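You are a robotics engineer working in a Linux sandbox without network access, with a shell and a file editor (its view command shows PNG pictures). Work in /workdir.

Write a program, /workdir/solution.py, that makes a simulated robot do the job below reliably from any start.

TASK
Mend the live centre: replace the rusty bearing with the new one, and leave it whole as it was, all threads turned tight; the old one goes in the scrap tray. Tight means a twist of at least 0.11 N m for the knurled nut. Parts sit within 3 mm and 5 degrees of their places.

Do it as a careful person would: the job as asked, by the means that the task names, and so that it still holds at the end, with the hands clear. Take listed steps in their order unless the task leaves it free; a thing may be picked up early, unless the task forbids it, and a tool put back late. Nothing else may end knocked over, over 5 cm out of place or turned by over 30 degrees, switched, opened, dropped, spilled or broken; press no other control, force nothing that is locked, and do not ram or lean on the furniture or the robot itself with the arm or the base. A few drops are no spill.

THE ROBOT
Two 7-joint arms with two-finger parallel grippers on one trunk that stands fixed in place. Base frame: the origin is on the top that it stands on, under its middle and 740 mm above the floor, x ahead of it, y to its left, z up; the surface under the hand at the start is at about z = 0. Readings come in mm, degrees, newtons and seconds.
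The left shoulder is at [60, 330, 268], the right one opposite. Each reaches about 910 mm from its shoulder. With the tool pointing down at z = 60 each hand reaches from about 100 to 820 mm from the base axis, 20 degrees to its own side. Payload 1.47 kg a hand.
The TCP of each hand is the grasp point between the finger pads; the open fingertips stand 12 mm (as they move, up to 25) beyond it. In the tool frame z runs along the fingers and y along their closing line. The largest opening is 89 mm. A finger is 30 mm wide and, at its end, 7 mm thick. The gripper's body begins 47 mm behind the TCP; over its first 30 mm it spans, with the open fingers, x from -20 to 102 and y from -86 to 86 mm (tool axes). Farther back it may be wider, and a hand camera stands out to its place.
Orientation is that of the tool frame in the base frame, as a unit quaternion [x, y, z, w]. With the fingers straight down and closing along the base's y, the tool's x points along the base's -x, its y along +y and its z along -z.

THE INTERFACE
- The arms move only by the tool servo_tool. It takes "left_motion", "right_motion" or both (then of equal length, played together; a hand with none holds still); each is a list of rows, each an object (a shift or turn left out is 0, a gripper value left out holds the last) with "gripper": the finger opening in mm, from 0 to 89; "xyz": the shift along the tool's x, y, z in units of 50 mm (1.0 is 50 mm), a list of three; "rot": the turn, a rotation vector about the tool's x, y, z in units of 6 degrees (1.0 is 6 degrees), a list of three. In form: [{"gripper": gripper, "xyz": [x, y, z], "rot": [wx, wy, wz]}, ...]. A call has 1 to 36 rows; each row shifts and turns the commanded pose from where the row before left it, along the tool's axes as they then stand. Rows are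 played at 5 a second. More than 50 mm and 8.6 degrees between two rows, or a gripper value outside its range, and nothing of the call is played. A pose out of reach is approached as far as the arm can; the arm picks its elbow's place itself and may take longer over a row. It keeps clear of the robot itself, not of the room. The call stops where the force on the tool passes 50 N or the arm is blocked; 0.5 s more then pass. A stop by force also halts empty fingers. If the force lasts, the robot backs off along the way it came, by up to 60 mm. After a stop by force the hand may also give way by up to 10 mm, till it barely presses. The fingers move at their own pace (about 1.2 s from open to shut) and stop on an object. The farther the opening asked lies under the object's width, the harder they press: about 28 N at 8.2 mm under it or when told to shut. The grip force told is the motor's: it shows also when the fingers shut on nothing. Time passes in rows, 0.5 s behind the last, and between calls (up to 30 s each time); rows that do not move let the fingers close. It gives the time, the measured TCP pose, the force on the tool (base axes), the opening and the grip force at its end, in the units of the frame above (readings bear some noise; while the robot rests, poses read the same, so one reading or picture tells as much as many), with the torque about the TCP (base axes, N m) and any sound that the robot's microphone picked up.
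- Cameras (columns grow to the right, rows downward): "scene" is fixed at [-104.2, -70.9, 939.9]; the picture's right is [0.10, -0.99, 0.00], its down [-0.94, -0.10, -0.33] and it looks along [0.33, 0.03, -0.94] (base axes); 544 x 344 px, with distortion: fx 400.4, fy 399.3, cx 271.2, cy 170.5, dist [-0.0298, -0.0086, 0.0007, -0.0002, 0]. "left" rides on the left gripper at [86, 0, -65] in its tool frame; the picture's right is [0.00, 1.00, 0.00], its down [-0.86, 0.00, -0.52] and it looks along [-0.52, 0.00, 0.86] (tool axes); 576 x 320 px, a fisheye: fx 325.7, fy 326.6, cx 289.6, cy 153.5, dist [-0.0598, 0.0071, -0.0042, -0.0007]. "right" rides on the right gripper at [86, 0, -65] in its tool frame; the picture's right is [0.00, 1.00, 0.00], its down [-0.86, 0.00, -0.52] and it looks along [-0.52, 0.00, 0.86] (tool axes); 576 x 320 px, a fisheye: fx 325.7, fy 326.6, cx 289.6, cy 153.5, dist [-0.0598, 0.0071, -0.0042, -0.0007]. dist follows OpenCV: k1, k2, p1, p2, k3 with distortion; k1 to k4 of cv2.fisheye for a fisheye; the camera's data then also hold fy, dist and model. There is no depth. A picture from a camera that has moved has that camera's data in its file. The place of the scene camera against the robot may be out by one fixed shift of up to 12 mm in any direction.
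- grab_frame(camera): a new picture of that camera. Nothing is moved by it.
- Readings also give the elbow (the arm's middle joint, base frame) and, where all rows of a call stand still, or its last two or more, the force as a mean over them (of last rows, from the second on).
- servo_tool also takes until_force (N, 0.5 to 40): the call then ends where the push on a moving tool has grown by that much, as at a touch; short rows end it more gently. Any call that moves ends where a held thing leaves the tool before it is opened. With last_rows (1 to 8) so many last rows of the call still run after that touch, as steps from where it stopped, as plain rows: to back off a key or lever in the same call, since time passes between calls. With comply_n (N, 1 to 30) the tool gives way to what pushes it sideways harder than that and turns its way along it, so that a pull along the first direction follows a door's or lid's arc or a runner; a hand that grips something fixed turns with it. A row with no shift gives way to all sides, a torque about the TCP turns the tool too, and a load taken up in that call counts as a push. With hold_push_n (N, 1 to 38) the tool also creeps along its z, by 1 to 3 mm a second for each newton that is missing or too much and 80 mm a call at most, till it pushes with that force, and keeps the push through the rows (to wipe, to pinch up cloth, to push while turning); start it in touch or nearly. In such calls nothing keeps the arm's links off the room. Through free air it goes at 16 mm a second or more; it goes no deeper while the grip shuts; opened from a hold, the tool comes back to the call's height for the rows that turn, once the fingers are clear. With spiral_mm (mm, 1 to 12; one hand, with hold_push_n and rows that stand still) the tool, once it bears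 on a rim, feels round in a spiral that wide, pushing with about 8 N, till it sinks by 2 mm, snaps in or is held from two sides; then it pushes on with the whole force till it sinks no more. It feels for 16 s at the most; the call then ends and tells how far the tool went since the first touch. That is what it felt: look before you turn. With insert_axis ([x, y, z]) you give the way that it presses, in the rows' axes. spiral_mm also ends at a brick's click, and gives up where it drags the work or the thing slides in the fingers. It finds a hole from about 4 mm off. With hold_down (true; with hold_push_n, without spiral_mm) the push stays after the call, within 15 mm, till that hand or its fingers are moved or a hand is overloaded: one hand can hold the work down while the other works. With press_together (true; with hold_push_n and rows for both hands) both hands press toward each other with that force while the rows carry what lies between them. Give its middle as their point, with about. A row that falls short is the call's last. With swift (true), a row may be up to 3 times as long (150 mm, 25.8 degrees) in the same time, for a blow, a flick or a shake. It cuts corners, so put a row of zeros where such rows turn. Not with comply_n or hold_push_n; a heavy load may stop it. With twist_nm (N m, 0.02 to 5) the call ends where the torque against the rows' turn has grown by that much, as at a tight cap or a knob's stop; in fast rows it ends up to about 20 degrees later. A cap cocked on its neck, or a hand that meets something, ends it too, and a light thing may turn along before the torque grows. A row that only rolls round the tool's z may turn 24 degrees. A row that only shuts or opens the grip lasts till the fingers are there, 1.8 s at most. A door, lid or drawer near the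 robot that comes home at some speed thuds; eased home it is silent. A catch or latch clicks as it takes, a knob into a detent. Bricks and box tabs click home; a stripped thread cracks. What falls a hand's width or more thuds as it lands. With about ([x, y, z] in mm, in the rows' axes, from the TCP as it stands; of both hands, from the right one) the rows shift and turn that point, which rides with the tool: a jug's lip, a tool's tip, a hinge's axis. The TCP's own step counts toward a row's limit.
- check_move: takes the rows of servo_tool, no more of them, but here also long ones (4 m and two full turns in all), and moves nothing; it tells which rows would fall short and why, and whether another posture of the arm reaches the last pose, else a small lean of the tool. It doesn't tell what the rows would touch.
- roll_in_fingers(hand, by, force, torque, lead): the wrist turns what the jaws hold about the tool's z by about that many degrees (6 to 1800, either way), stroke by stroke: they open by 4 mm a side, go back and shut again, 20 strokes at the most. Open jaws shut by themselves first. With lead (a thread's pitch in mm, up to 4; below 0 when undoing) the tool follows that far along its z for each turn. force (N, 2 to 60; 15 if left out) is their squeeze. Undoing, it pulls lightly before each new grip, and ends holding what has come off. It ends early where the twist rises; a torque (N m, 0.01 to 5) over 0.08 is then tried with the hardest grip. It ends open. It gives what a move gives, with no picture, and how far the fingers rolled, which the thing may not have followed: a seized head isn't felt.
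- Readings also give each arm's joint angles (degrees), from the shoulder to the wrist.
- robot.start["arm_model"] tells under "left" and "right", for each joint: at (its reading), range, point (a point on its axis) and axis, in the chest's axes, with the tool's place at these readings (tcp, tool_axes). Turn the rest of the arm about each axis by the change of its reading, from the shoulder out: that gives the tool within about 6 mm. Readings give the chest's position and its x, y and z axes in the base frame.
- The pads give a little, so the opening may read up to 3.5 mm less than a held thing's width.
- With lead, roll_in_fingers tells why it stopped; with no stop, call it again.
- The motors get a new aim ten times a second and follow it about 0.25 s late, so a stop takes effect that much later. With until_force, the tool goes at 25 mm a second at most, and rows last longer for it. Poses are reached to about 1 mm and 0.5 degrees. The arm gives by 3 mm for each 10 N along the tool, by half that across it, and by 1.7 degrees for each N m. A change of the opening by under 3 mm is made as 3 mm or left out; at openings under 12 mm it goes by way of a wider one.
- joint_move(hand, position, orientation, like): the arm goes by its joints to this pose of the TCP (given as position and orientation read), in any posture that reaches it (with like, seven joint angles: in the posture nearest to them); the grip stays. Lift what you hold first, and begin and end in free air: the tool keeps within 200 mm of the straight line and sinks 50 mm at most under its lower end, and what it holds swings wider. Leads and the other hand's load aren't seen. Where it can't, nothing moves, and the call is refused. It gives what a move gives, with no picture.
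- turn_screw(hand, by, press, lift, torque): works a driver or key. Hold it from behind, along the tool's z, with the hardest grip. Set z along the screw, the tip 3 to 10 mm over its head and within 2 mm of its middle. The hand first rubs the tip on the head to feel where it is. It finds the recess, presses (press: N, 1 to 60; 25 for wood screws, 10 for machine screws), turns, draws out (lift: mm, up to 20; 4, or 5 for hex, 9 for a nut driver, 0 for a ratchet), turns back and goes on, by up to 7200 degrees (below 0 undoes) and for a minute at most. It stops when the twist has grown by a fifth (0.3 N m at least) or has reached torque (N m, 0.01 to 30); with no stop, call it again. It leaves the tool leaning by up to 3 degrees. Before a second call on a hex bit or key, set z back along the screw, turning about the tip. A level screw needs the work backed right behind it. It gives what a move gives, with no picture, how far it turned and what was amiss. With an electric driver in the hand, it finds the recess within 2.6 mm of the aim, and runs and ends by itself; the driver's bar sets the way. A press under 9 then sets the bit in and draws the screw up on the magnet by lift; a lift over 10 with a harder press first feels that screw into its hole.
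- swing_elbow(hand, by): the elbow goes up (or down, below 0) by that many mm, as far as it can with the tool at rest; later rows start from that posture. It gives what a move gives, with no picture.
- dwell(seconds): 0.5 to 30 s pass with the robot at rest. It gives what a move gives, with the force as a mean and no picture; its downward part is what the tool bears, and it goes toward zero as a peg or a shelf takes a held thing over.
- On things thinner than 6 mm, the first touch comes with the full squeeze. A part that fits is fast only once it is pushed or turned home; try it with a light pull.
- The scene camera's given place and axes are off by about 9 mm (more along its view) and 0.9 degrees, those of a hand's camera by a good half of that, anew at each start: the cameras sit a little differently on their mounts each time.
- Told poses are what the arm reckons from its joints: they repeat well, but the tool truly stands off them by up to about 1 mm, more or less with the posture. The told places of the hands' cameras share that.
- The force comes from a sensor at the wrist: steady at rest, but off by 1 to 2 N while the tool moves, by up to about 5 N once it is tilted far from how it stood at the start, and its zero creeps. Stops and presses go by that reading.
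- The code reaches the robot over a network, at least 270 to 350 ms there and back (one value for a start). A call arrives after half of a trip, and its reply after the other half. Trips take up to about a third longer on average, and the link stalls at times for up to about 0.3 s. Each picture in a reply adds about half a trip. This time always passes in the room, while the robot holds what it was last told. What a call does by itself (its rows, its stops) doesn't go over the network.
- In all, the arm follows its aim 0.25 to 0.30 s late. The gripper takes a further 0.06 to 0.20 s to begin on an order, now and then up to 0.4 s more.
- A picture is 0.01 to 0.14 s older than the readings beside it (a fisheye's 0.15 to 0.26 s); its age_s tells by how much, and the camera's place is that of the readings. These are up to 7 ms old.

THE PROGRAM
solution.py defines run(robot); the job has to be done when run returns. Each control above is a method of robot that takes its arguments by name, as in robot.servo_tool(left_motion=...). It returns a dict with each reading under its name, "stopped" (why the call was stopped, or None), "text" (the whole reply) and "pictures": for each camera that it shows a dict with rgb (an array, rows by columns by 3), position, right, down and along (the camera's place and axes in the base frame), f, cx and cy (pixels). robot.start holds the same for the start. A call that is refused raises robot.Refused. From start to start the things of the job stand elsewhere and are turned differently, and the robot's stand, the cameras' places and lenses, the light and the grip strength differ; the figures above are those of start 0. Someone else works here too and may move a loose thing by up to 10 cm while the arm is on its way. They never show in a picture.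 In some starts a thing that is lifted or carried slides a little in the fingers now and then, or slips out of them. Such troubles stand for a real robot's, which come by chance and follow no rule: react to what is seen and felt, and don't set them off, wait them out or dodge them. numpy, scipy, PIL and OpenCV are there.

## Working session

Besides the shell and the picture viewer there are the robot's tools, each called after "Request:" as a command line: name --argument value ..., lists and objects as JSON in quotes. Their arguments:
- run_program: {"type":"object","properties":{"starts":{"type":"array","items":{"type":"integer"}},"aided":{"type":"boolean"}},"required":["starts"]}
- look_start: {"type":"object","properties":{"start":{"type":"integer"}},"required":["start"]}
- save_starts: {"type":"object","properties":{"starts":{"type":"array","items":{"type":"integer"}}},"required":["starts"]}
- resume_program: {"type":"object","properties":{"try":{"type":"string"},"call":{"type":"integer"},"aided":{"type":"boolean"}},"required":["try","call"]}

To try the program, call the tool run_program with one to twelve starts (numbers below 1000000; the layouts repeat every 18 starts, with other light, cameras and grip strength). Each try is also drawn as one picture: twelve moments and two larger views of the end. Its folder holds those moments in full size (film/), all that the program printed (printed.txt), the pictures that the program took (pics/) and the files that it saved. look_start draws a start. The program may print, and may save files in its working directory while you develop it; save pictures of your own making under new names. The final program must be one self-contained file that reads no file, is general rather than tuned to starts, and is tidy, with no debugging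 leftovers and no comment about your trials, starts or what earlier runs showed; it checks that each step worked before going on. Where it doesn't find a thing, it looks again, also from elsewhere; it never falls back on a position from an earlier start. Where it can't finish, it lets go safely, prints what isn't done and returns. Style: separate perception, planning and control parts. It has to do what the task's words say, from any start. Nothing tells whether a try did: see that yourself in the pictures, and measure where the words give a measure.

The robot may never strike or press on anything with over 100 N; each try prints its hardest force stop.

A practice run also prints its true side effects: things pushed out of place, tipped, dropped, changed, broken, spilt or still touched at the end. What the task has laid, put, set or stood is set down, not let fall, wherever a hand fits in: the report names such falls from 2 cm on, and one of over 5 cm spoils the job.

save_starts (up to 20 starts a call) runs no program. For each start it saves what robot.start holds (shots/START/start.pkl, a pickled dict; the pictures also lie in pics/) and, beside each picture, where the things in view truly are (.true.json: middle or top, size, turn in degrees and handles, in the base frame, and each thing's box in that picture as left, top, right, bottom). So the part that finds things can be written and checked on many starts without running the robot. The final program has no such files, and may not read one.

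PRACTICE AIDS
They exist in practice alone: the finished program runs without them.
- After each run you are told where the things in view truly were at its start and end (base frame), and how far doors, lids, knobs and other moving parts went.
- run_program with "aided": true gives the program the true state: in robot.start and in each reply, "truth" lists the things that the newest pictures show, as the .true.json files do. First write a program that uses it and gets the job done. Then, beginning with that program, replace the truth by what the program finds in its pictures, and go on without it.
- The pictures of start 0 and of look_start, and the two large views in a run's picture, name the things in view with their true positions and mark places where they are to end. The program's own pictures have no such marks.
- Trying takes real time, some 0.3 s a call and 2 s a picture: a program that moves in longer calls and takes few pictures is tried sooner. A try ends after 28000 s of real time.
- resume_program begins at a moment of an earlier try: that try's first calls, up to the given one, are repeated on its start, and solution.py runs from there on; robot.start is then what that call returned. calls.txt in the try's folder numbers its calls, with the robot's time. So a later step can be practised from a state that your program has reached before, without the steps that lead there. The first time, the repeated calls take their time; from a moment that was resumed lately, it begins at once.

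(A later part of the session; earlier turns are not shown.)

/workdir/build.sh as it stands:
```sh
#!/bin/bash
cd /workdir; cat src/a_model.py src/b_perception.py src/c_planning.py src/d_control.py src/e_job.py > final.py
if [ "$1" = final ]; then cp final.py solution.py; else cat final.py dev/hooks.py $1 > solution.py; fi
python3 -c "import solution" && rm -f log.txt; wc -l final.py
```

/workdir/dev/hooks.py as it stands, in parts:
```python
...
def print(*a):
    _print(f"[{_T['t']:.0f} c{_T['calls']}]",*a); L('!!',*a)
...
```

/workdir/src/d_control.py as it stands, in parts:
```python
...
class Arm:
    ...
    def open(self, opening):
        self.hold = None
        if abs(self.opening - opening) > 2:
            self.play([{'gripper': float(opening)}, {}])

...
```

View /workdir/runs/033_start103/film.png

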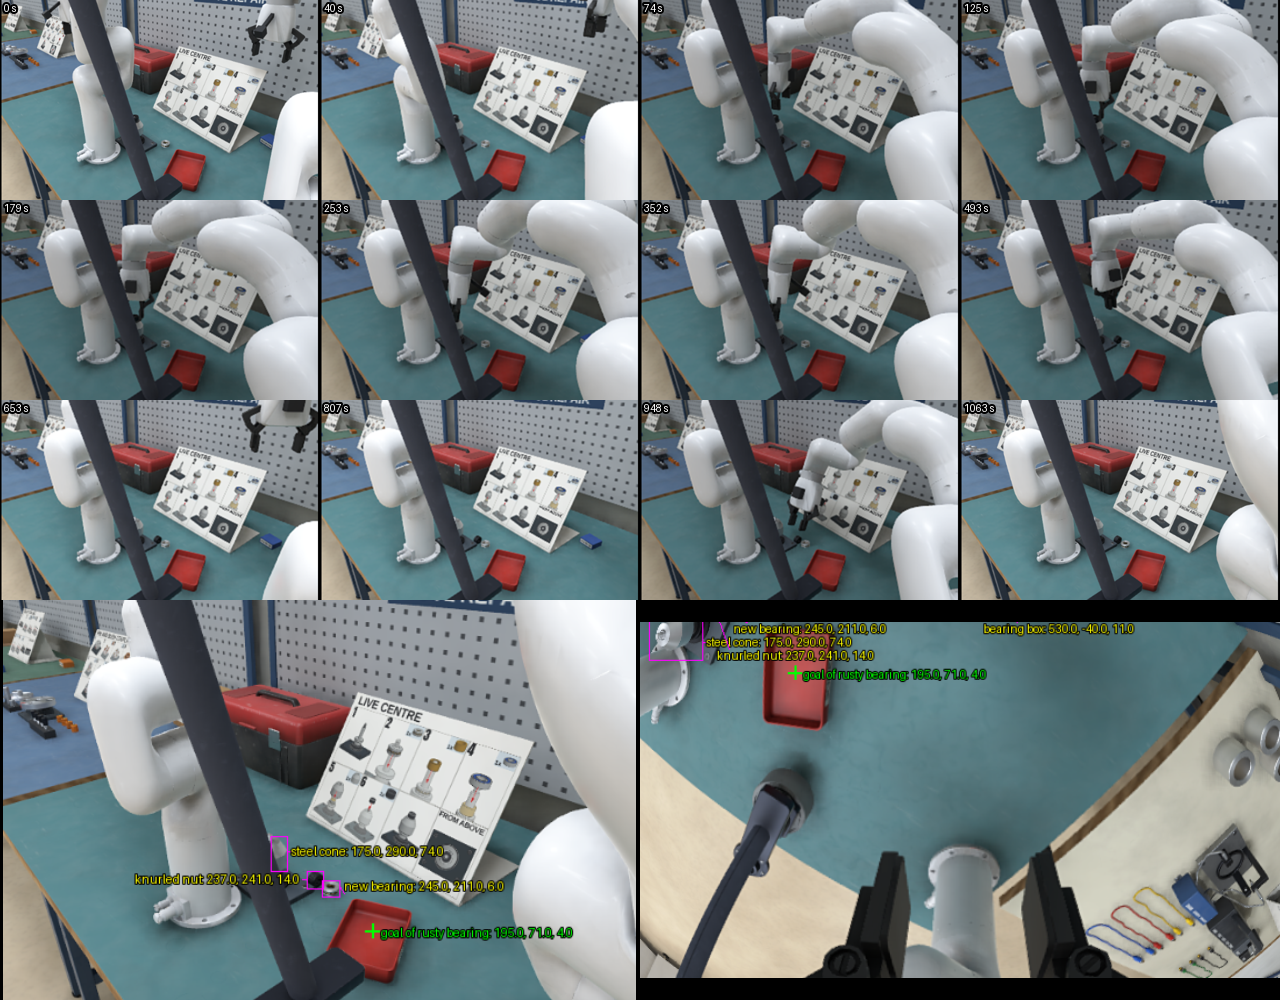

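```bash
cd /workdir && cp solution.py dev/solution_v1_tally12.py && ls runs/033_start103 runs/033_start103/pics | head -80; tail -90 runs/033_start103/calls.txt | cut -c1-200
```

```text
runs/033_start103:
calls.txt
film
film.png
pics
printed.txt
solution.py

runs/033_start103/pics:
000_left.json
000_left.png
000_right.json
000_right.png
000_scene.json
000_scene.png
003_left.json
003_left.png
006_left.json
006_left.png
008_left.json
008_left.png
011_left.json
011_left.png
013_left.json
013_left.png
017_right.json
017_right.png
020_right.json
020_right.png
022_right.json
022_right.png
025_right.json
025_right.png
027_right.json
027_right.png
037_right.json
037_right.png
041_right.json
041_right.png
045_right.json
045_right.png
049_right.json
049_right.png
053_right.json
053_right.png
057_right.json
057_right.png
061_right.json
061_right.png
066_right.json
066_right.png
260_right.json
260_right.png
269_right.json
269_right.png
272_right.json
272_right.png
276_right.json
276_right.png
279_right.json
279_right.png
283_right.json
283_right.png
287_right.json
287_right.png
291_right.json
291_right.png
294_right.json
294_right.png
297_right.json
297_right.png
301_right.json
301_right.png
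306_right.json
306_right.png
308_right.json
308_right.png
311_right.json
311_right.png
313_right.json
332 823.2 s check_move
333 827.3 s servo_tool
334 827.6 s grab_frame
335 852.6 s check_move
336 858.6 s servo_tool
337 860.5 s joint_move
338 862.4 s joint_move
339 864.1 s joint_move
340 866.2 s joint_move
341 869.2 s joint_move
342 871.4 s joint_move
343 873.4 s joint_move
344 873.7 s check_move
345 877.8 s servo_tool
346 879.3 s servo_tool
347 883.6 s servo_tool
348 884.0 s grab_frame
349 887.1 s servo_tool
350 887.4 s grab_frame
351 890.6 s servo_tool
352 890.9 s grab_frame
353 894.0 s servo_tool
354 894.5 s grab_frame
355 897.6 s servo_tool
356 898.0 s grab_frame
357 921.5 s check_move
358 925.7 s servo_tool
359 927.6 s joint_move
360 929.5 s joint_move
361 931.3 s joint_move
362 933.1 s joint_move
363 934.4 s joint_move
364 936.0 s joint_move
365 937.8 s joint_move
366 939.6 s joint_move
367 941.7 s servo_tool
368 942.1 s check_move
369 948.4 s servo_tool
370 948.8 s grab_frame
371 950.8 s servo_tool
372 952.3 s servo_tool
373 955.7 s servo_tool
374 957.4 s servo_tool
375 959.2 s servo_tool
376 959.5 s check_move
377 966.5 s servo_tool
378 966.8 s grab_frame
379 968.6 s servo_tool
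380 972.1 s servo_tool
381 973.8 s servo_tool
382 974.2 s check_move
383 981.1 s servo_tool
384 981.5 s grab_frame
385 983.3 s servo_tool
386 984.8 s servo_tool
387 986.3 s servo_tool
388 987.8 s servo_tool
389 991.0 s servo_tool
390 992.7 s servo_tool
391 994.2 s servo_tool
392 994.6 s check_move
393 1001.5 s servo_tool
394 1001.9 s grab_frame
395 1003.5 s servo_tool
396 1007.2 s servo_tool
397 1008.9 s servo_tool
398 1009.2 s check_move
399 1016.2 s servo_tool
400 1016.5 s grab_frame
401 1018.4 s servo_tool
402 1019.9 s servo_tool
403 1023.1 s servo_tool
404 1024.8 s servo_tool
405 1026.5 s servo_tool
406 1027.0 s check_move
407 1031.5 s servo_tool
408 1031.8 s grab_frame
409 1033.7 s servo_tool
410 1035.2 s servo_tool
411 1038.4 s servo_tool
412 1040.1 s servo_tool
413 1041.8 s servo_tool
414 1042.2 s check_move
415 1049.0 s servo_tool
416 1049.4 s grab_frame
417 1051.1 s servo_tool
418 1054.8 s servo_tool
419 1056.5 s servo_tool
420 1056.8 s check_move
421 1063.2 s servo_tool
```

```bash
cd /workdir && sed -n 255,331p runs/033_start103/calls.txt | awk '{printf "%s %s %s; ",$1,$2,$4}'; echo; ls runs/033_start103/pics/*.png | xargs -n1 basename | tr '\n' ' '; cat dev/off.py; cat dev/resume.py; cat dev/resume.json
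python3 - <<'EOF'
from PIL import Image
import glob
fs=sorted(glob.glob('/workdir/runs/033_start103/pics/*.png'))
fs=[f for f in fs if int(f.split('/')[-1][:3])>=260][:12]
W=Image.new('RGB',(576*3,320*4))
for i,f in enumerate(fs): W.paste(Image.open(f),(576*(i%3),320*(i//3)))
W.save('/workdir/pics/m103.png'); print([f.split('/')[-1] for f in fs])
EOF
```

```text
255 640.1 servo_tool; 256 641.6 servo_tool; 257 645.9 servo_tool; 258 646.3 grab_frame; 259 649.4 servo_tool; 260 649.8 grab_frame; 261 652.9 servo_tool; 262 653.3 grab_frame; 263 656.4 servo_tool; 264 656.8 grab_frame; 265 659.9 servo_tool; 266 660.2 grab_frame; 267 671.2 check_move; 268 676.7 servo_tool; 269 677.1 grab_frame; 270 679.1 check_move; 271 683.2 servo_tool; 272 683.5 grab_frame; 273 688.4 check_move; 274 692.5 servo_tool; 275 692.9 grab_frame; 276 698.3 check_move; 277 704.2 servo_tool; 278 706.1 joint_move; 279 708.0 joint_move; 280 709.7 joint_move; 281 711.2 joint_move; 282 713.3 joint_move; 283 715.4 joint_move; 284 717.4 joint_move; 285 717.9 check_move; 286 723.6 servo_tool; 287 724.0 grab_frame; 288 724.6 check_move; 289 728.7 servo_tool; 290 729.0 grab_frame; 291 729.8 check_move; 292 734.0 servo_tool; 293 734.3 grab_frame; 294 735.9 check_move; 295 740.7 servo_tool; 296 741.1 grab_frame; 297 741.8 check_move; 298 745.9 servo_tool; 299 746.3 grab_frame; 300 747.0 check_move; 301 753.6 servo_tool; 302 753.9 grab_frame; 303 754.5 check_move; 304 758.6 servo_tool; 305 758.9 grab_frame; 306 760.2 check_move; 307 766.1 servo_tool; 308 767.6 servo_tool; 309 771.9 servo_tool; 310 772.3 grab_frame; 311 775.4 servo_tool; 312 775.8 grab_frame; 313 778.9 servo_tool; 314 779.3 grab_frame; 315 782.4 servo_tool; 316 782.8 grab_frame; 317 785.9 servo_tool; 318 786.2 grab_frame; 319 789.7 check_move; 320 796.2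 servo_tool; 321 798.1 joint_move; 322 800.0 joint_move; 323 802.0 joint_move; 324 803.9 joint_move; 325 805.1 joint_move; 326 806.8 joint_move; 327 808.7 joint_move; 328 810.5 joint_move; 329 811.0 check_move; 330 817.7 servo_tool; 331 818.1 grab_frame; 
000_left.png 000_right.png 000_scene.png 003_left.png 006_left.png 008_left.png 011_left.png 013_left.png 017_right.png 020_right.png 022_right.png 025_right.png 027_right.png 037_right.png 041_right.png 045_right.png 049_right.png 053_right.png 057_right.png 061_right.png 066_right.png 260_right.png 269_right.png 272_right.png 276_right.png 279_right.png 283_right.png 287_right.png 291_right.png 294_right.png 297_right.png 301_right.png 306_right.png 308_right.png 311_right.png 313_right.png 315_right.png 318_right.png 321_right.png 325_right.png 337_left.png 341_left.png 344_left.png 347_left.png 350_left.png 353_left.png 356_left.png 362_left.png 364_left.png 366_left.png 368_left.png 370_left.png 384_right.png 387_right.png 402_left.png 404_left.png 406_left.png 408_left.png 411_left.png 426_right.png 434_right.png 440_right.png 451_right.png 457_right.png 465_right.png 473_right.png import pickle,glob,time,sys,os,json
import numpy as np
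for f in ('a_model','b_perception'): exec(compile(open(f'/workdir/src/{f}.py').read(),f,'exec'))
np.set_printoptions(suppress=True,linewidth=220,precision=2)
def load(f,cam,hand=None,hold=None):
    d=pickle.load(open(f if f.endswith('.pkl') else f+'.pkl','rb')); l=d['last']
    if hand is None: hand=min(('left','right'),key=lambda h:np.linalg.norm(np.array(l[h+'_position'])-d['pic']['position']))
    if isinstance(cam,dict): cam=cam[hand]
    v=View(d['pic'],cam,np.array(l[hand+'_position']),Rotation.from_quat(l[hand+'_orientation']).as_matrix(),l[hand+'_opening'],hold)
    v.rgb=d['pic']['rgb']; v.hand=hand; v.name=os.path.basename(f); v.opening=l[hand+'_opening']
    t=d.get('truth') or []; v.truth={x['name']:x for x in (t['things'] if isinstance(t,dict) else t)}
    return v
def draw(v,outlines,sc=2,held=False,crop=None):
    im=cv2.resize(v.rgb[:,:,::-1],None,fx=sc,fy=sc,interpolation=cv2.INTER_CUBIC)
    for o in outlines:
        px,n,sh,su=v.trace(o,held=held)
        for u,a,b in zip(px,sh,su):
            if a: cv2.circle(im,tuple(np.round(u*sc+(sc-1)/2).astype(int)),1,(0,0,255) if b else (0,255,255),-1)
    if crop is not None:
        c=np.round(v.project(np.array(crop[0]))*sc).astype(int); h=crop[1]
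        im=np.pad(im,((h,h),(h,h),(0,0))); c=np.clip(c,0,[576*sc,320*sc]); im=im[c[1]:c[1]+2*h,c[0]:c[0]+2*h].copy()
    cv2.putText(im,v.name[-24:],(4,14),0,.45,(0,255,255),1)
    return im
def sheet(ims,cols,name='/workdir/pics/m.png'):
    ims=list(ims)
    while len(ims)%cols: ims.append(ims[0]*0)
    cv2.imwrite(name,np.vstack([np.hstack(ims[i:i+cols]) for i in range(0,len(ims),cols)]))
def pout(part,pl): return part.outline.moved(pl.middle,axes_along(pl.axis))
PARTS={p.name:p for p in (NEW,RUSTY,SLEEVE,SEALED,CONE,NUT)}
def lv(run,n):
    """view n of a hooked run"""
    run=run if '/' in run else glob.glob(f'/workdir/runs/{run}*')[0]
    d=pickle.load(open(f'{run}/v{n:03d}.pkl','rb')); l=d['last']; hand=d['hand']
    fs=sorted((f for f in glob.glob(f'{run}/pics/*.json') if not os.path.basename(f).startswith('000_') and 'true' not in f),key=lambda f:int(os.path.basename(f).split('_')[0]))[n-1:]
    assert np.allclose(json.load(open(fs[0]))['position'],d['pic']['position'],atol=.11),fs[0]
    d['pic']['rgb']=cv2.imread(fs[0][:-5]+'.png')[:,:,::-1].copy()
    cam=Camera(); cam.mount=d['mount']
    if 'mat' in d: cam.mat_colour=d['mat']
    elif n>12: cam.mat_colour=lv(run,8 if hand=='right' else 3).camera.mat_colour
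    hold=d['hold'] and Hold(PARTS[d['hold'][0]],Place(d['hold'][1],d['hold'][2]),d.get('sight') and Place(*d['sight']))
    v=View(d['pic'],cam,np.array(l[hand+'_position']),Rotation.from_quat(l[hand+'_orientation']).as_matrix(),l[hand+'_opening'],hold)
    v.rgb=d['pic']['rgb']; v.hand=hand; v.name=f'{os.path.basename(run)} v{n}'; v.opening=l[hand+'_opening']; v.hold=hold; v.d=d; v.n=n
    t=d.get('truth') or []; v.truth={x['name']:x for x in (t['things'] if isinstance(t,dict) else t)}
    if 'stand' in d: v.stand=Stand(*d['stand']); v.stack=[PARTS[n] for n in d['stack']]
    return v
def nviews(run):
    run=run if '/' in run else glob.glob(f'/workdir/runs/{run}*')[0]
    return sorted(int(os.path.basename(f)[1:4]) for f in glob.glob(run+'/v???.pkl'))
exec(compile(open('/workdir/src/c_planning.py').read(),'c','exec'))
def plan_of(run):
    run=run if '/' in run else glob.glob(f'/workdir/runs/{run}*')[0]
    st=pickle.load(open(f"/workdir/shots/{int(run.split('start')[-1])%18}/start.pkl",'rb'))
    b=BenchMap()
    for n in range(1,11): b.add(lv(run,n))
    ns=nviews(run); v=lv(run,min(ns[-1],20))
    return Planner(b,v.stand,Rectangle(*v.d['tray'],TRAY_SIZE),[Linkage(st,h).shoulder for h in('left','right')])

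# ---- resume harness: rebuild the job's state from an earlier hooked run
import glob, json
def run(robot):
    cfg=json.load(open('/workdir/dev/resume.json')); src='/workdir/runs/'+cfg['run']
    G={}; exec(open('/workdir/dev/off.py').read(),G)
    st0=pickle.load(open(f"/workdir/shots/{int(src.split('start')[-1])%18}/start.pkl",'rb'))
    spy=Spy(robot); spy.start=dict(st0); spy.start.update({k:v for k,v in robot.start.items() if k.startswith(('left_','right_'))})
    job=_T['job']=Job(spy)
    ns=[n for n in G['nviews'](src) if pickle.load(open(f'{src}/v{n:03d}.pkl','rb'))['call']<=cfg['call']]
    ds=[pickle.load(open(f'{src}/v{n:03d}.pkl','rb')) for n in ns]; d=ds[-1]
    P={p.name:p for p in (NEW,RUSTY,SLEEVE,SEALED,CONE,NUT)}
    b=BenchMap(); b.mat=G['plan_of'](src).bench.mat
    job.plan=plan=Planner(b,Stand(*d['stand']),Rectangle(*d['tray'],TRAY_SIZE),[a.linkage.shoulder for a in job.arms])
    plan.stack=[P[n] for n in d['stack'] if n!=cfg['lost']]
    for a in job.arms:
        e=[x for x in ds if x['hand']==a.name][-1]; a.camera.mount=e['mount']; a.camera.mat_colour=e['mat']
    job.worker=next(a for a in job.arms if a.name==ds[12]['hand']); job.active=next(a for a in job.arms if a.name==d['hand'])
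    idle=job.other(job.active); idle.parked=True; plan.parked_hand=idle.tcp; job.lean=plan.working_lean(job.worker.linkage)
    tr={}
    for x in ds:
        t=x.get('truth') or []; tr.update({y['name']:y for y in (t['things'] if isinstance(t,dict) else t)})
    for n,p in P.items():
        if p not in plan.stack and n!=cfg['lost']: plan.loose[p]=Place(np.array(tr[n]['centre'],float),UP)
    job.lost[P[cfg['lost']]]=Place(job.active.tcp-20*UP,UP)
    names=[n for n,_ in job.steps]; i=names.index(cfg['step']); job.steps=job.steps[i:i+cfg.get('count',1)]
    try: job.back_off(False); job.run()
    except Exception: _print(traceback.format_exc()[-1500:]); L(traceback.format_exc())
{"run":"024_start6","call":133,"lost":"steel cone","step":"take off the steel cone"}
['260_right.png', '269_right.png', '272_right.png', '276_right.png', '279_right.png', '283_right.png', '287_right.png', '291_right.png', '294_right.png', '297_right.png', '301_right.png', '306_right.png']
```

View /workdir/pics/m103.png

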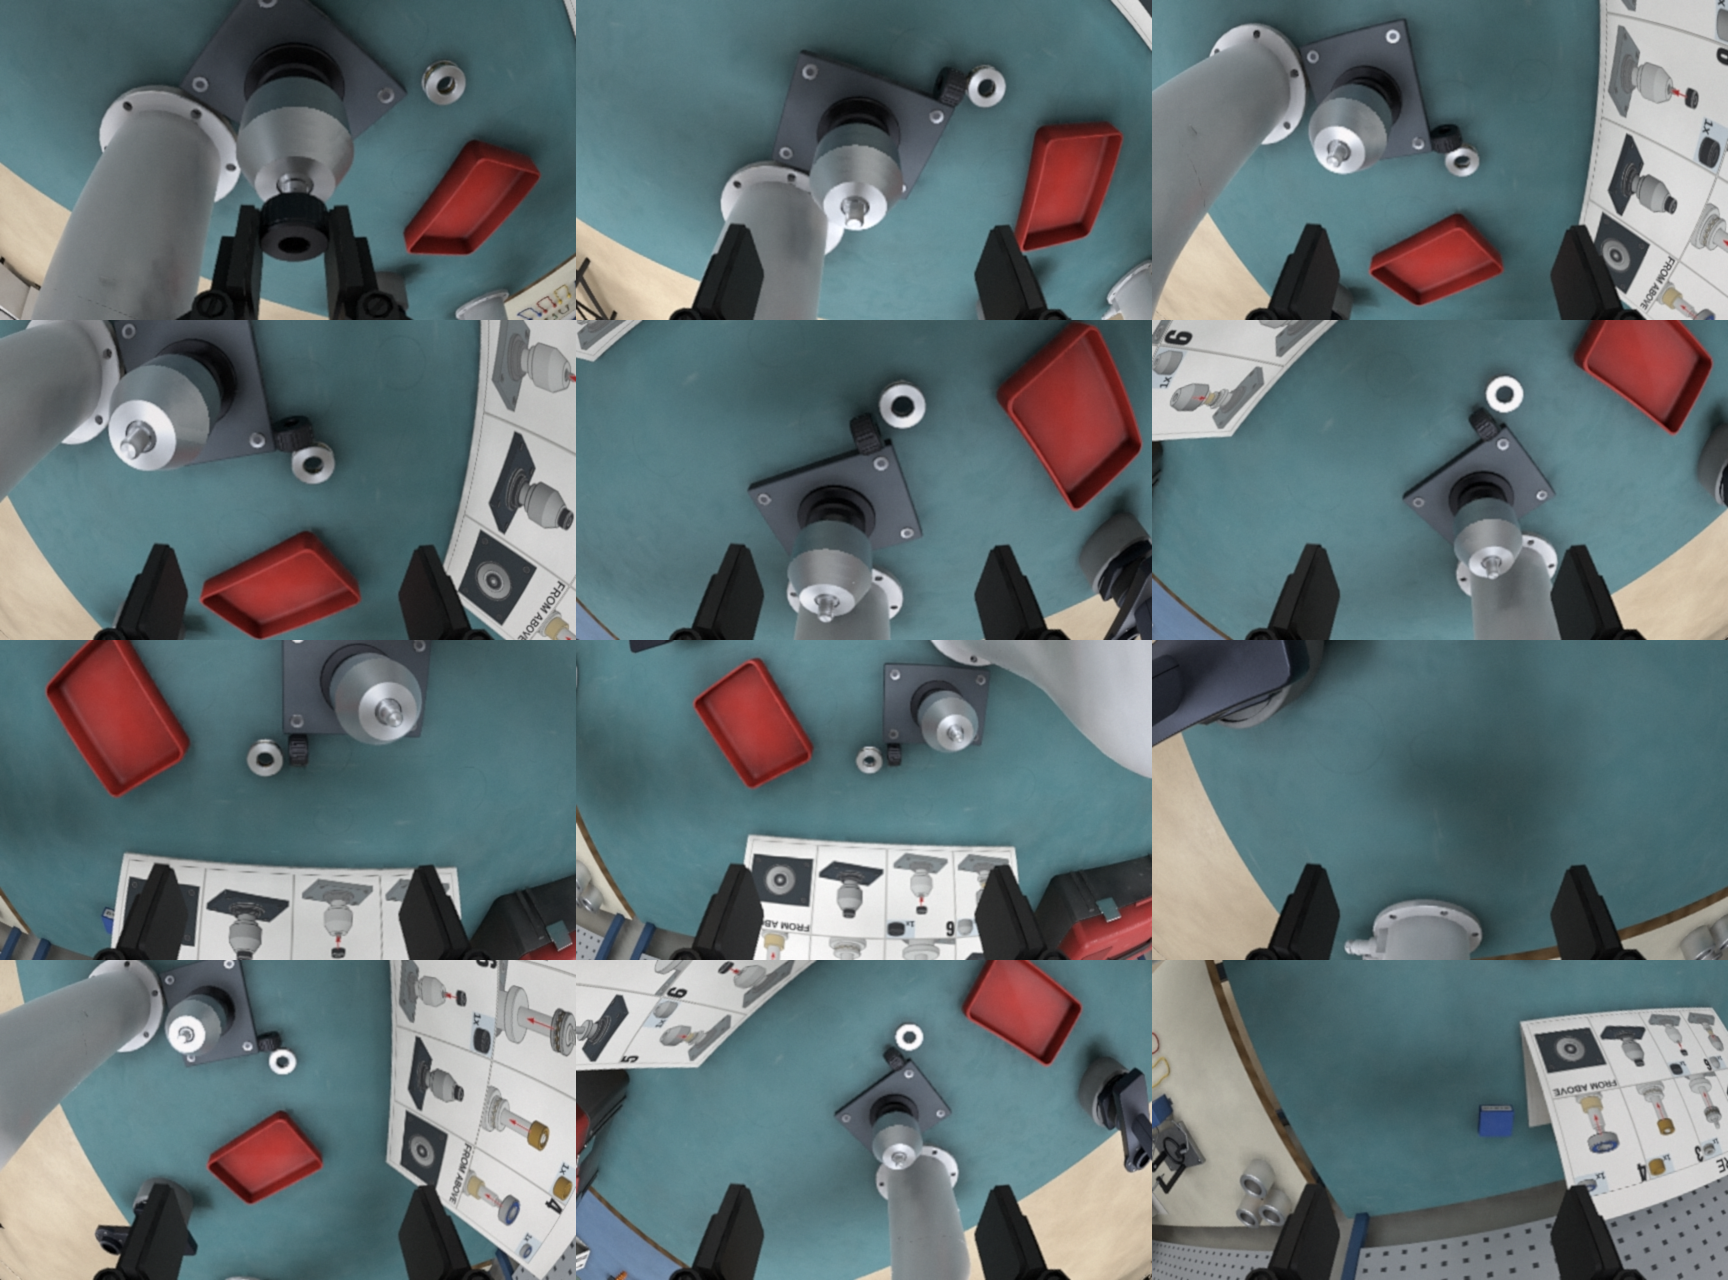

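```bash
cd /workdir && ./build.sh && cat dev/lg.sh dev/drop.py
```

```text
2127 final.py
#!/bin/bash
# lg.sh run from_call to_call [grep]
awk -v a=$2 -v b=$3 '{match($0,/ c[0-9]+\]/); c=substr($0,RSTART+2,RLENGTH-3)+0; if(c>=a&&c<=b)print}' /workdir/runs/$1*/log.txt | grep -E "${4:-.}" | sed -E 's/ q \[[^]]*\]//; s/^\[[0-9]+ //; s/ +/ /g; s/\[ /[/g; s/until_force/uf/; s/stopped in row ([0-9]+) \([a-z ]*\): the/STOP\1/; s/ [0-9.]+s$//; s/servo //' | cut -c1-${W:-170}

# ---- recovery practice: let go of a carried part on purpose
import random
_R={'left':3,'rng':None}
_follow=Arm.follow
def follow(s,legs):
    job=_T['job']
    if _R['rng'] is None: _R['rng']=random.Random(int(1000*abs(np.array(s.robot.start['pictures']['scene']['position'])).sum())+int(s.robot.start['pictures']['left']['rgb'].sum())+SEED)
    r=_R['rng']; poses=[p for leg in legs for p in leg]
    if s.hold and _R['left'] and len(poses)>5 and job.plan and min(level_distance(p.tcp,job.plan.stand.middle) for p in (s.aimed,poses[-1]))<12 and r.random()<P_DROP:
        _R['left']-=1; want=r.uniform(*ZONE); part=s.hold.part
        rows=s._rows(poses,20); tcp,axes=s._aim; d=[]
        for row in rows:
            tcp=tcp+axes@(50*np.array(row['xyz'])); axes=axes@turn_matrix(6*np.array(row['rot'])); d.append(level_distance(tcp,job.plan.stand.middle))
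        k=int(np.argmin(np.abs(np.array(d)-want)))
        if k>30: s.play(rows[:k-10]); rows=rows[k-10:]; d=d[k-10:]; k=10
        rows=rows[:k+3]; rows[k]=dict(rows[k],gripper=float(part.width+12)); hold=s.hold
        s.hold=None; s.play(rows+[{}]); s.hold=hold
        _R['last']=part.name; print('DROP',part.name,f'at {d[k]:.0f} mm', 'leaving' if d[0]<d[-1] else 'coming')
        raise Slipped('DROPPED')
    return _follow(s,legs)
Arm.follow=follow
_find=Job.find
def find(s,part):
    try: _find(s,part)
    finally:
        t=_T['truth'].get(part.name); pl=s.plan.loose.get(part)
        print('  found',fmt(pl) if pl else 'on shaft' if part in s.plan.stack else 'nothing','true',t and t['centre'],t and t['tilt'],t and f"d{level_distance(t['centre'],s.plan.stand.middle):.0f}")
Job.find=find
_attempt=Job.attempt
def attempt(s,name,step,tries=6):
    def st():
        if any(t['centre'][2]<-100 for n,t in _T['truth'].items() if n in('knurled nut','steel cone','brass sleeve','sealed bearing','new bearing','rusty bearing')): raise GiveUp('ON THE FLOOR')
        return step()
    return _attempt(s,name,st,tries)
Job.attempt=attempt
_pr=print
def print(*a):
    if 'DROPPED' in str(a[0]): return
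    _pr(*[str(x).split('Not done')[0].replace('Trying to ','') for x in a])
SEED,P_DROP,ZONE=2,0.3,(10,110)
```

Request:
run_program --starts '[103]' --aided true

```text
start 103: the program ran to its end; ended at 1298 s after 574 calls; force stops 0; side effects: none; picture: runs/034_start103/film.png
truly, at the start (base frame, mm): new bearing middle [247.0, 212.0, 6.0], turned 8.0 degrees; steel cone middle [175.0, 290.0, 74.0], turned -90.0 degrees; knurled nut middle [175.0, 290.0, 107.0], turned -90.0 degrees; centre scrap top [195.0, 71.0, 4.0], turned 26.0 degrees; bearing box middle [530.0, -40.0, 11.0], turned -104.0 degrees; leaflet middle [480.0, 233.0, 133.0], turned -93.0 degrees; tool box lid middle [569.0, 760.0, 167.0], turned to -0.0 degrees (shut 0.0, open 105.0); scrap tray middle [195.0, 71.0, 14.0], turned 26.0 degrees
truly, at the end (base frame, mm): new bearing middle [175.0, 290.0, 56.0], turned -157.0 degrees; steel cone middle [175.0, 290.0, 74.0], turned -109.0 degrees; knurled nut middle [175.0, 290.0, 107.0], turned -121.0 degrees; rusty bearing middle [188.0, 73.0, 10.0], turned 5.0 degrees; centre scrap top [195.0, 71.0, 4.0], turned 26.0 degrees; bearing box middle [530.0, -40.0, 11.0], turned -104.0 degrees
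truly, parts that move: tool box lid turns from 0 (shut) to 105 (open) degrees: -0 at the start, -0 to -0 on the way, -0 at the end
[1282 c567] The nut was turned tight with 0.23 N m.
[1290 c572] The live centre is mended and the rusty bearing lies in the scrap tray.
```

```bash
cd /workdir && grep -n grab_frame runs/033_start103/calls.txt | sed -n 17,24p; sed -n 205,226p runs/033_start103/calls.txt; W=170 dev/lg.sh 034_start103 195 225 | head -50
```

```text
47:47 87.4 s grab_frame
51:51 97.7 s grab_frame
217:217 488.6 s grab_frame
225:225 502.5 s grab_frame
228:228 508.0 s grab_frame
231:231 522.7 s grab_frame
234:234 531.9 s grab_frame
237:237 550.3 s grab_frame
205 462.2 s servo_tool
206 463.8 s servo_tool
207 467.1 s servo_tool
208 469.1 s servo_tool
209 472.2 s servo_tool
210 474.2 s servo_tool
211 475.7 s servo_tool
212 477.5 s servo_tool
213 480.8 s servo_tool
214 482.7 s servo_tool
215 485.8 s servo_tool
216 488.2 s servo_tool
217 488.6 s grab_frame
218 490.5 s servo_tool
219 491.1 s check_move
220 493.4 s servo_tool
221 495.3 s servo_tool
222 497.2 s servo_tool
223 497.6 s check_move
224 502.1 s servo_tool
225 502.5 s grab_frame
226 503.1 s check_move
c195] r 2 [174.1 289.3 137.1] h40 l-10.2 F [0.2 0.4 0. ] Tz 0.01 op 35.5 
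c196] r 12 [173.8 291. 136.8] h-31 l-10.2 F [0.3 0.6 -0.2] Tz 0.02 op 35.5 
c197] r 3 [173.7 290.8 136.8] h-31 l-10.2 F [-0.3 -0.3 0.4] Tz 0.02 op 26.9 
c198] r 11 [173.9 289.4 137.2] h39 l-10.3 F [0.2 -0.4 0.1] Tz 0.0 op 26.9 
c199] r 7 {'uf': 4.5} [173.9 289.4 137.2] h39 l-10.3 F [0.2 0. 0.2] Tz 0.01 op 26.9 STOP4 force on the to 
c200] r 3 [173.9 289.4 137.2] h39 l-10.3 F [-0.2 0.3 0.1] Tz 0.02 op 26.9 
c200] = nut_is_caught -> True
c201] r 2 [173.8 290.6 136.9] h40 l-9.8 F [-0.4 0.2 -0.2] Tz 0.01 op 36.0 
c202] r 12 [174. 290.2 136.9] h-31 l-10.1 F [0. 0. 0.2] Tz 0.01 op 36.0 
c203] r 3 [174.1 290.5 136.9] h-30 l-10.1 F [0.7 1.5 0.5] Tz 0.01 op 27.2 
c204] r 11 [174.1 289.9 137.3] h40 l-9.9 F [0.2 -1.4 -0.3] Tz 0.01 op 27.2 
c205] r 7 {'uf': 4.5} [173.7 289.8 142.3] h40 l-9.9 F [-0.1 0.1 -0.6] Tz 0.01 op 27.2 
c205] = nut_is_caught -> False
c206] = learn_hold v19 -> H[4.6 0. 21. ]u-10.0s[4.2 -0. 21. ]u-10.7 TRUE[174.0, 290.0, 120.0]t0inhand[4.2 -0. 21.9]
c207] r 4 {'uf': 14} [173.9 290. 150.3] h40 l-9.9 F [0. 0.2 -0.9] Tz 0.0 op 27.2 
c207] > lay_aside right
c209] r 19 [269.9 277.9 90. ] h40 l-9.9 F [-0.2 0.4 -0.6] Tz 0.01 op 27.2 
c209] > set_down right [270.1 277.6 29.5]h40l-10
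c210] = find_in_hand v20 -> (H[4.6 0. 21. ]u-10.0s[4.2 -0. 21. ]u-10.7 0.93) TRUE[271.0, 279.0, 68.0]t0inhand[5.3 -0.2 21.4]
c211] r 13 {'uf': 5} [269.6 278.6 39.7] h40 l-9.9 F [0.2 0. -0.6] Tz 0.0 op 27.2 
c212] r 18 {'uf': 3.0} [269.6 278.5 29.5] h40 l-9.9 F [0.3 0.6 0.4] Tz 0.01 op 27.2 STOP13 force on the t 
c213] r 2 [269.6 278.4 29.4] h40 l-9.9 F [0. 0. -0.1] Tz 0.02 op 43.2 
c214] r 4 [270.1 277.7 83.6] h40 l-9.9 F [0. 0.4 -0.3] Tz 0.02 op 43.2 
c215] = find_lying v21 knurled nut -> (P[269.9 278.3 7.9]t0@162 0.87) TRUE[270.0, 279.0, 8.0]t0
c215] > attempt take off the steel cone .
c215] > lift_off steel cone
c216] r 2 [270.1 277.7 83.5] h40 l-9.9 F [0.2 0.1 -0.3] Tz 0.01 op 73.3 
c218] r 20 [173.9 290.2 154.7] h-5 l-10.1 F [0. 0.2 -0.2] Tz 0.01 op 73.3 
c219] = find_on_shaft v22 steel cone -> (P[175.6 289.2 75.9]t0@87 0.77) TRUE[175.0, 290.0, 74.0]t0
c220] r 3 [173.1 290.6 154.4] h-6 l-10.1 F [0.3 0.2 -0.4] Tz 0.01 op 73.3 
c221] r 21 {'uf': 6} [173.6 290.5 79.4] h-6 l-10.1 F [0. 0.1 -0.3] Tz 0.02 op 73.3 
c222] r 3 [173.6 290.4 79.6] h-6 l-10.1 F [-0.1 -0.7 0.4] Tz 0.01 op 56.8 
c223] = learn_hold v23 -> H[2.2 0. 3.9]u-10.0s[1.6 0.9 3.9]u-9.2 TRUE[175.0, 290.0, 75.0]t1inhand[2.2 0.2 4.3]
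c224] r 20 {'uf': 14} [172.9 290.2 148.7] h-6 l-10.1 F [0.3 0.4 -5.2] Tz 0.01 op 56.8 
c224] > lay_aside right
```

```bash
cd /workdir && echo '{"run":"034_start103","call":208,"lost":"knurled nut","step":"take off the knurled nut"}' > dev/resume.json && ./build.sh dev/resume.py
```

```text
2127 final.py
```

Request:
resume_program --try "033_start103" --call 222 --aided true

```text
start 103: the program ran to its end; ended at 1088 s after 205 calls; force stops 0; side effects: none; picture: runs/035_start103/film.png
truly, at the start (base frame, mm): new bearing middle [247.0, 212.0, 6.0], turned 8.0 degrees; steel cone middle [175.0, 290.0, 74.0], turned -90.0 degrees; knurled nut middle [175.0, 290.0, 107.0], turned -90.0 degrees; centre scrap top [195.0, 71.0, 4.0], turned 26.0 degrees; bearing box middle [530.0, -40.0, 11.0], turned -104.0 degrees; leaflet middle [480.0, 233.0, 133.0], turned -93.0 degrees; tool box lid middle [569.0, 760.0, 167.0], turned to -0.0 degrees (shut 0.0, open 105.0); scrap tray middle [195.0, 71.0, 14.0], turned 26.0 degrees
truly, at the end (base frame, mm): new bearing middle [245.0, 211.0, 6.0], turned 6.0 degrees; steel cone middle [175.0, 290.0, 74.0], turned -90.0 degrees; knurled nut middle [237.0, 241.0, 14.0], turned -177.0 degrees; centre scrap top [195.0, 71.0, 4.0], turned 26.0 degrees; scrap tray middle [195.0, 71.0, 14.0], turned 26.0 degrees
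truly, parts that move: tool box lid turns from 0 (shut) to 105 (open) degrees: -0 at the start, -0 to -0 on the way, -0 at the end
[985 c154] Trying to take off the knurled nut: the fingers met something on their way to the knurled nut.
[999 c161] Trying to take off the knurled nut: the fingers met something on their way to the knurled nut.
[1013 c168] Trying to take off the knurled nut: the fingers met something on their way to the knurled nut.
[1026 c175] Trying to take off the knurled nut: the fingers met something on their way to the knurled nut.
[1039 c181] Trying to take off the knurled nut: the fingers met something on their way to the knurled nut.
[1052 c188] Trying to take off the knurled nut: the fingers met something on their way to the knurled nut.
[1066 c195] Trying to take off the knurled nut: the fingers met something on their way to the knurled nut.
[1080 c202] Trying to take off the knurled nut: the fingers met something on their way to the knurled nut.
[1082 c203] Stopped: could not take off the knurled nut. Not done: take off the knurled nut.
```

```bash
cd /workdir && W=190 dev/lg.sh 035_start103 0 60 '=|>' | head -50; echo ...;  W=190 dev/lg.sh 035_start103 145 168
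```

```text
c0] > attempt take off the knurled nut .
c0] > find knurled nut
c3] = find_on_shaft v1 knurled nut -> (None 0.00) TRUE[237.0, 241.0, 14.0]t90
c6] = find_lying v2 knurled nut -> (P[238.2 235.37 7.99]t0@18 0.53) TRUE[237.0, 241.0, 14.0]t90
c6] = find_lying v2 knurled nut -> (P[235.39 241.08 13.09]t90@89 0.63) TRUE[237.0, 241.0, 14.0]t90
c9] = find_lying v3 knurled nut -> (P[234.82 239.93 8. ]t0@-72 0.52) TRUE[237.0, 241.0, 14.0]t90
c9] = find_lying v3 knurled nut -> (P[235.93 240.93 13.04]t90@93 0.67) TRUE[237.0, 241.0, 14.0]t90
c12] = find_lying v3 v4 knurled nut -> (P[233.57 241.21 8.18]t0@19 0.59) TRUE[237.0, 241.0, 14.0]t90
c12] = find_lying v3 v4 knurled nut -> (P[235.66 241.07 13.19]t90@92 0.71) TRUE[237.0, 241.0, 14.0]t90
c12] = inspect knurled nut -> (P[235.66 241.07 13.19]t90@92 0.71) TRUE[237.0, 241.0, 14.0]t90
c12] = find_lying v2 knurled nut -> (P[212.56 341.15 17.96]t0@45 0.30) TRUE[237.0, 241.0, 14.0]t90
c12] = find_lying v2 knurled nut -> (P[30.57 -32.46 13.11]t90@157 0.55) TRUE[237.0, 241.0, 14.0]t90
c15] = find_lying v5 knurled nut -> (P[50.77 0.79 7.97]t0@54 0.33) TRUE[237.0, 241.0, 14.0]t90
c15] = find_lying v5 knurled nut -> (P[211.57 281.37 23.24]t30@-179 0.38) TRUE[237.0, 241.0, 14.0]t90
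c19] = find_lying v6 knurled nut -> (P[596.72 158.75 8. ]t0@11 0.46) TRUE[237.0, 241.0, 14.0]t90
c19] = find_lying v6 knurled nut -> (P[145.71 317.15 23.11]t90@160 0.33) TRUE[237.0, 241.0, 14.0]t90
c22] = find_lying v7 knurled nut -> (P[61.33 -92.04 8.03]t0@154 0.41) TRUE[237.0, 241.0, 14.0]t90
c22] = find_lying v7 knurled nut -> (P[65.43 -84.58 13.1 ]t90@-1 0.67) TRUE[237.0, 241.0, 14.0]t90
c25] = find_lying v8 knurled nut -> (None 0.00) TRUE[237.0, 241.0, 14.0]t90
c25] = find_lying v8 knurled nut -> (None 0.00) TRUE[237.0, 241.0, 14.0]t90
c25] = inspect knurled nut -> (None 0.00) TRUE[237.0, 241.0, 14.0]t90
c25] = find_lying v7 knurled nut -> (P[136.38 238.74 17.98]t0@-160 0.34) TRUE[237.0, 241.0, 14.0]t90
c25] = find_lying v7 knurled nut -> (P[55.98 -100.88 15.18]t49@-55 0.41) TRUE[237.0, 241.0, 14.0]t90
c28] = find_lying v9 knurled nut -> (P[214. 291.99 18. ]t0@23 0.00) TRUE[237.0, 241.0, 14.0]t90
c28] = find_lying v9 knurled nut -> (P[154.19 243.91 23.09]t90@111 0.45) TRUE[237.0, 241.0, 14.0]t90
c31] = find_lying v10 knurled nut -> (P[65.34 -1.66 7.98]t0@-80 0.03) TRUE[237.0, 241.0, 14.0]t90
c31] = find_lying v10 knurled nut -> (P[24.38 -34.13 13.09]t90@124 0.40) TRUE[237.0, 241.0, 14.0]t90
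c44] = find_lying v11 knurled nut -> (P[419.01 -409.46 8.03]t0@-87 0.19) TRUE[237.0, 241.0, 14.0]t90
c44] = find_lying v11 knurled nut -> (P[216.22 -404.21 15.56]t58@-91 0.53) TRUE[237.0, 241.0, 14.0]t90
c44] = find_lying v12 knurled nut -> (P[714.1 -216. 7.98]t0@64 0.24) TRUE[237.0, 241.0, 14.0]t90
c44] = find_lying v12 knurled nut -> (P[714.85 -203.73 15.78]t54@-2 0.40) TRUE[237.0, 241.0, 14.0]t90
c44] = find_lying v13 knurled nut -> (P[141.25 237.36 8.02]t0@-117 0.58) TRUE[237.0, 241.0, 14.0]t90
c44] = find_lying v13 knurled nut -> (P[-96.69 -24.8 13.09]t90@88 0.55) TRUE[237.0, 241.0, 14.0]t90
c44] = find_lying v14 knurled nut -> (P[216.74 326.69 18.03]t0@-129 0.43) TRUE[237.0, 241.0, 14.0]t90
c44] = find_lying v14 knurled nut -> (P[197.43 14.04 15.28]t64@116 0.77) TRUE[237.0, 241.0, 14.0]t90
c47] = find_lying v16 knurled nut -> (P[204.62 27.4 11.99]t0@27 0.17) TRUE[237.0, 241.0, 14.0]t90
c47] = find_lying v16 knurled nut -> (P[226.76 35.22 17.1 ]t90@108 0.60) TRUE[237.0, 241.0, 14.0]t90
c50] = find_lying v16 v17 knurled nut -> (None 0.00) TRUE[237.0, 241.0, 14.0]t90
c50] = find_lying v16 v17 knurled nut -> (P[207.28 26.67 17.02]t90@125 0.13) TRUE[237.0, 241.0, 14.0]t90
c50] = inspect knurled nut -> (P[207.28 26.67 17.02]t90@125 0.13) TRUE[237.0, 241.0, 14.0]t90
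c50] = find_lying v14 knurled nut -> (P[216.74 326.69 18.03]t0@-129 0.43) TRUE[237.0, 241.0, 14.0]t90
c50] = find_lying v14 knurled nut -> (P[221.03 26.14 15.26]t63@116 0.68) TRUE[237.0, 241.0, 14.0]t90
c53] = find_lying v18 knurled nut -> (None 0.00) TRUE[237.0, 241.0, 14.0]t90
c53] = find_lying v18 knurled nut -> (None 0.00) TRUE[237.0, 241.0, 14.0]t90
c53] = inspect knurled nut -> (None 0.00) TRUE[237.0, 241.0, 14.0]t90
c53] = find_lying v15 knurled nut -> (P[5.04 -39.02 8.02]t0@-84 0.33) TRUE[237.0, 241.0, 14.0]t90
c53] = find_lying v15 knurled nut -> (P[11.32 -39.52 15.69]t56@119 0.47) TRUE[237.0, 241.0, 14.0]t90
...
c145] joint r 0 [226.5 -143.9 638.6] h55 l-0.0 F [0.2 -0.5 0.6] Tz 0.02 op 88.7 
c146] joint r 0 [267.5 -83.2 554.7] h55 l-0.4 F [0.8 -0.2 0.2] Tz 0.01 op 88.7 
c147] joint r 0 [260. -46. 425.3] h55 l-0.3 F [0.4 -0.5 0.5] Tz 0.01 op 88.7 
c148] r 2 [260.2 -46.2 425.4] h55 l-0.1 F [0.6 -0.5 0. ] Tz 0.01 op 43.2 
c150] r 22 [234.7 241.5 91.1] h3 l-9.9 F [0.2 -0.3 -0.1] Tz 0.0 op 43.2 
c151] > take right knurled nut P[234.39 241.05 13.14]t90@-88 [232.31 240.97 29.74]h2l-10
c152] r 2 [234.6 241.5 91.3] h2 l-9.9 F [0.4 -0.3 -0.3] Tz 0.01 op 32.0 
c153] r 3 [232.4 241.5 60.9] h2 l-10.0 F [0.2 -0.3 0.1] Tz 0.0 op 32.0 
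c154] r 15 {'uf': 5} [233. 242.3 39.2] h2 l-10.0 F [0.5 -0.5 1.1] Tz 0.0 op 32.0 STOP12 force on the t 
c154] !! Trying to take off the knurled nut: the fingers met something on their way to the knurled nut.
c155] r 4 [232.7 241.1 84.5] h2 l-10.0 F [0.3 -0.3 0.2] Tz 0.0 op 32.0 
c155] > pick knurled nut right
c156] r 2 [232.7 241.1 84.3] h2 l-10.0 F [0.4 -0.4 0.1] Tz -0.01 op 43.2 
c158] r 18 [234.4 221.9 90.5] h92 l29.8 F [0.3 -0.4 0.3] Tz 0.02 op 43.2 
c159] > take right knurled nut P[235.35 241.37 13.15]t90@-88 [235.97 223.04 31. ]h92l30
c160] r 3 [236. 223. 61.8] h92 l29.8 F [-0.1 -0.6 0.1] Tz -0.01 op 43.2 
c161] r 15 {'uf': 5} [236.4 223.8 36.6] h92 l29.9 F [0.6 -0.4 0.7] Tz 0.03 op 43.2 STOP13 force on the t 
c161] !! Trying to take off the knurled nut: the fingers met something on their way to the knurled nut.
c162] r 4 [235.7 223.1 83.2] h92 l30.3 F [0.4 -0.4 0.2] Tz 0.02 op 43.2 
c162] > pick knurled nut right
c164] r 18 [232.9 241.4 89.9] h2 l-10.1 F [0.4 0. 0.3] Tz 0.01 op 43.2 
c165] > take right knurled nut P[233.83 241.2 13.11]t90@-88 [231.76 241.14 29.71]h2l-10
c166] r 2 [232.9 241.4 90. ] h2 l-10.1 F [0.4 -0.3 0. ] Tz 0.0 op 32.0 
c167] r 3 [231.8 240.6 61.3] h1 l-10.1 F [0.5 -0.4 0.1] Tz 0.0 op 32.0 
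c168] r 15 {'uf': 5} [231.8 241.4 39. ] h1 l-10.1 F [0. -0.1 0.8] Tz 0.01 op 32.0 STOP12 force on the t 
c168] !! Trying to take off the knurled nut: the fingers met something on their way to the knurled nut.
```

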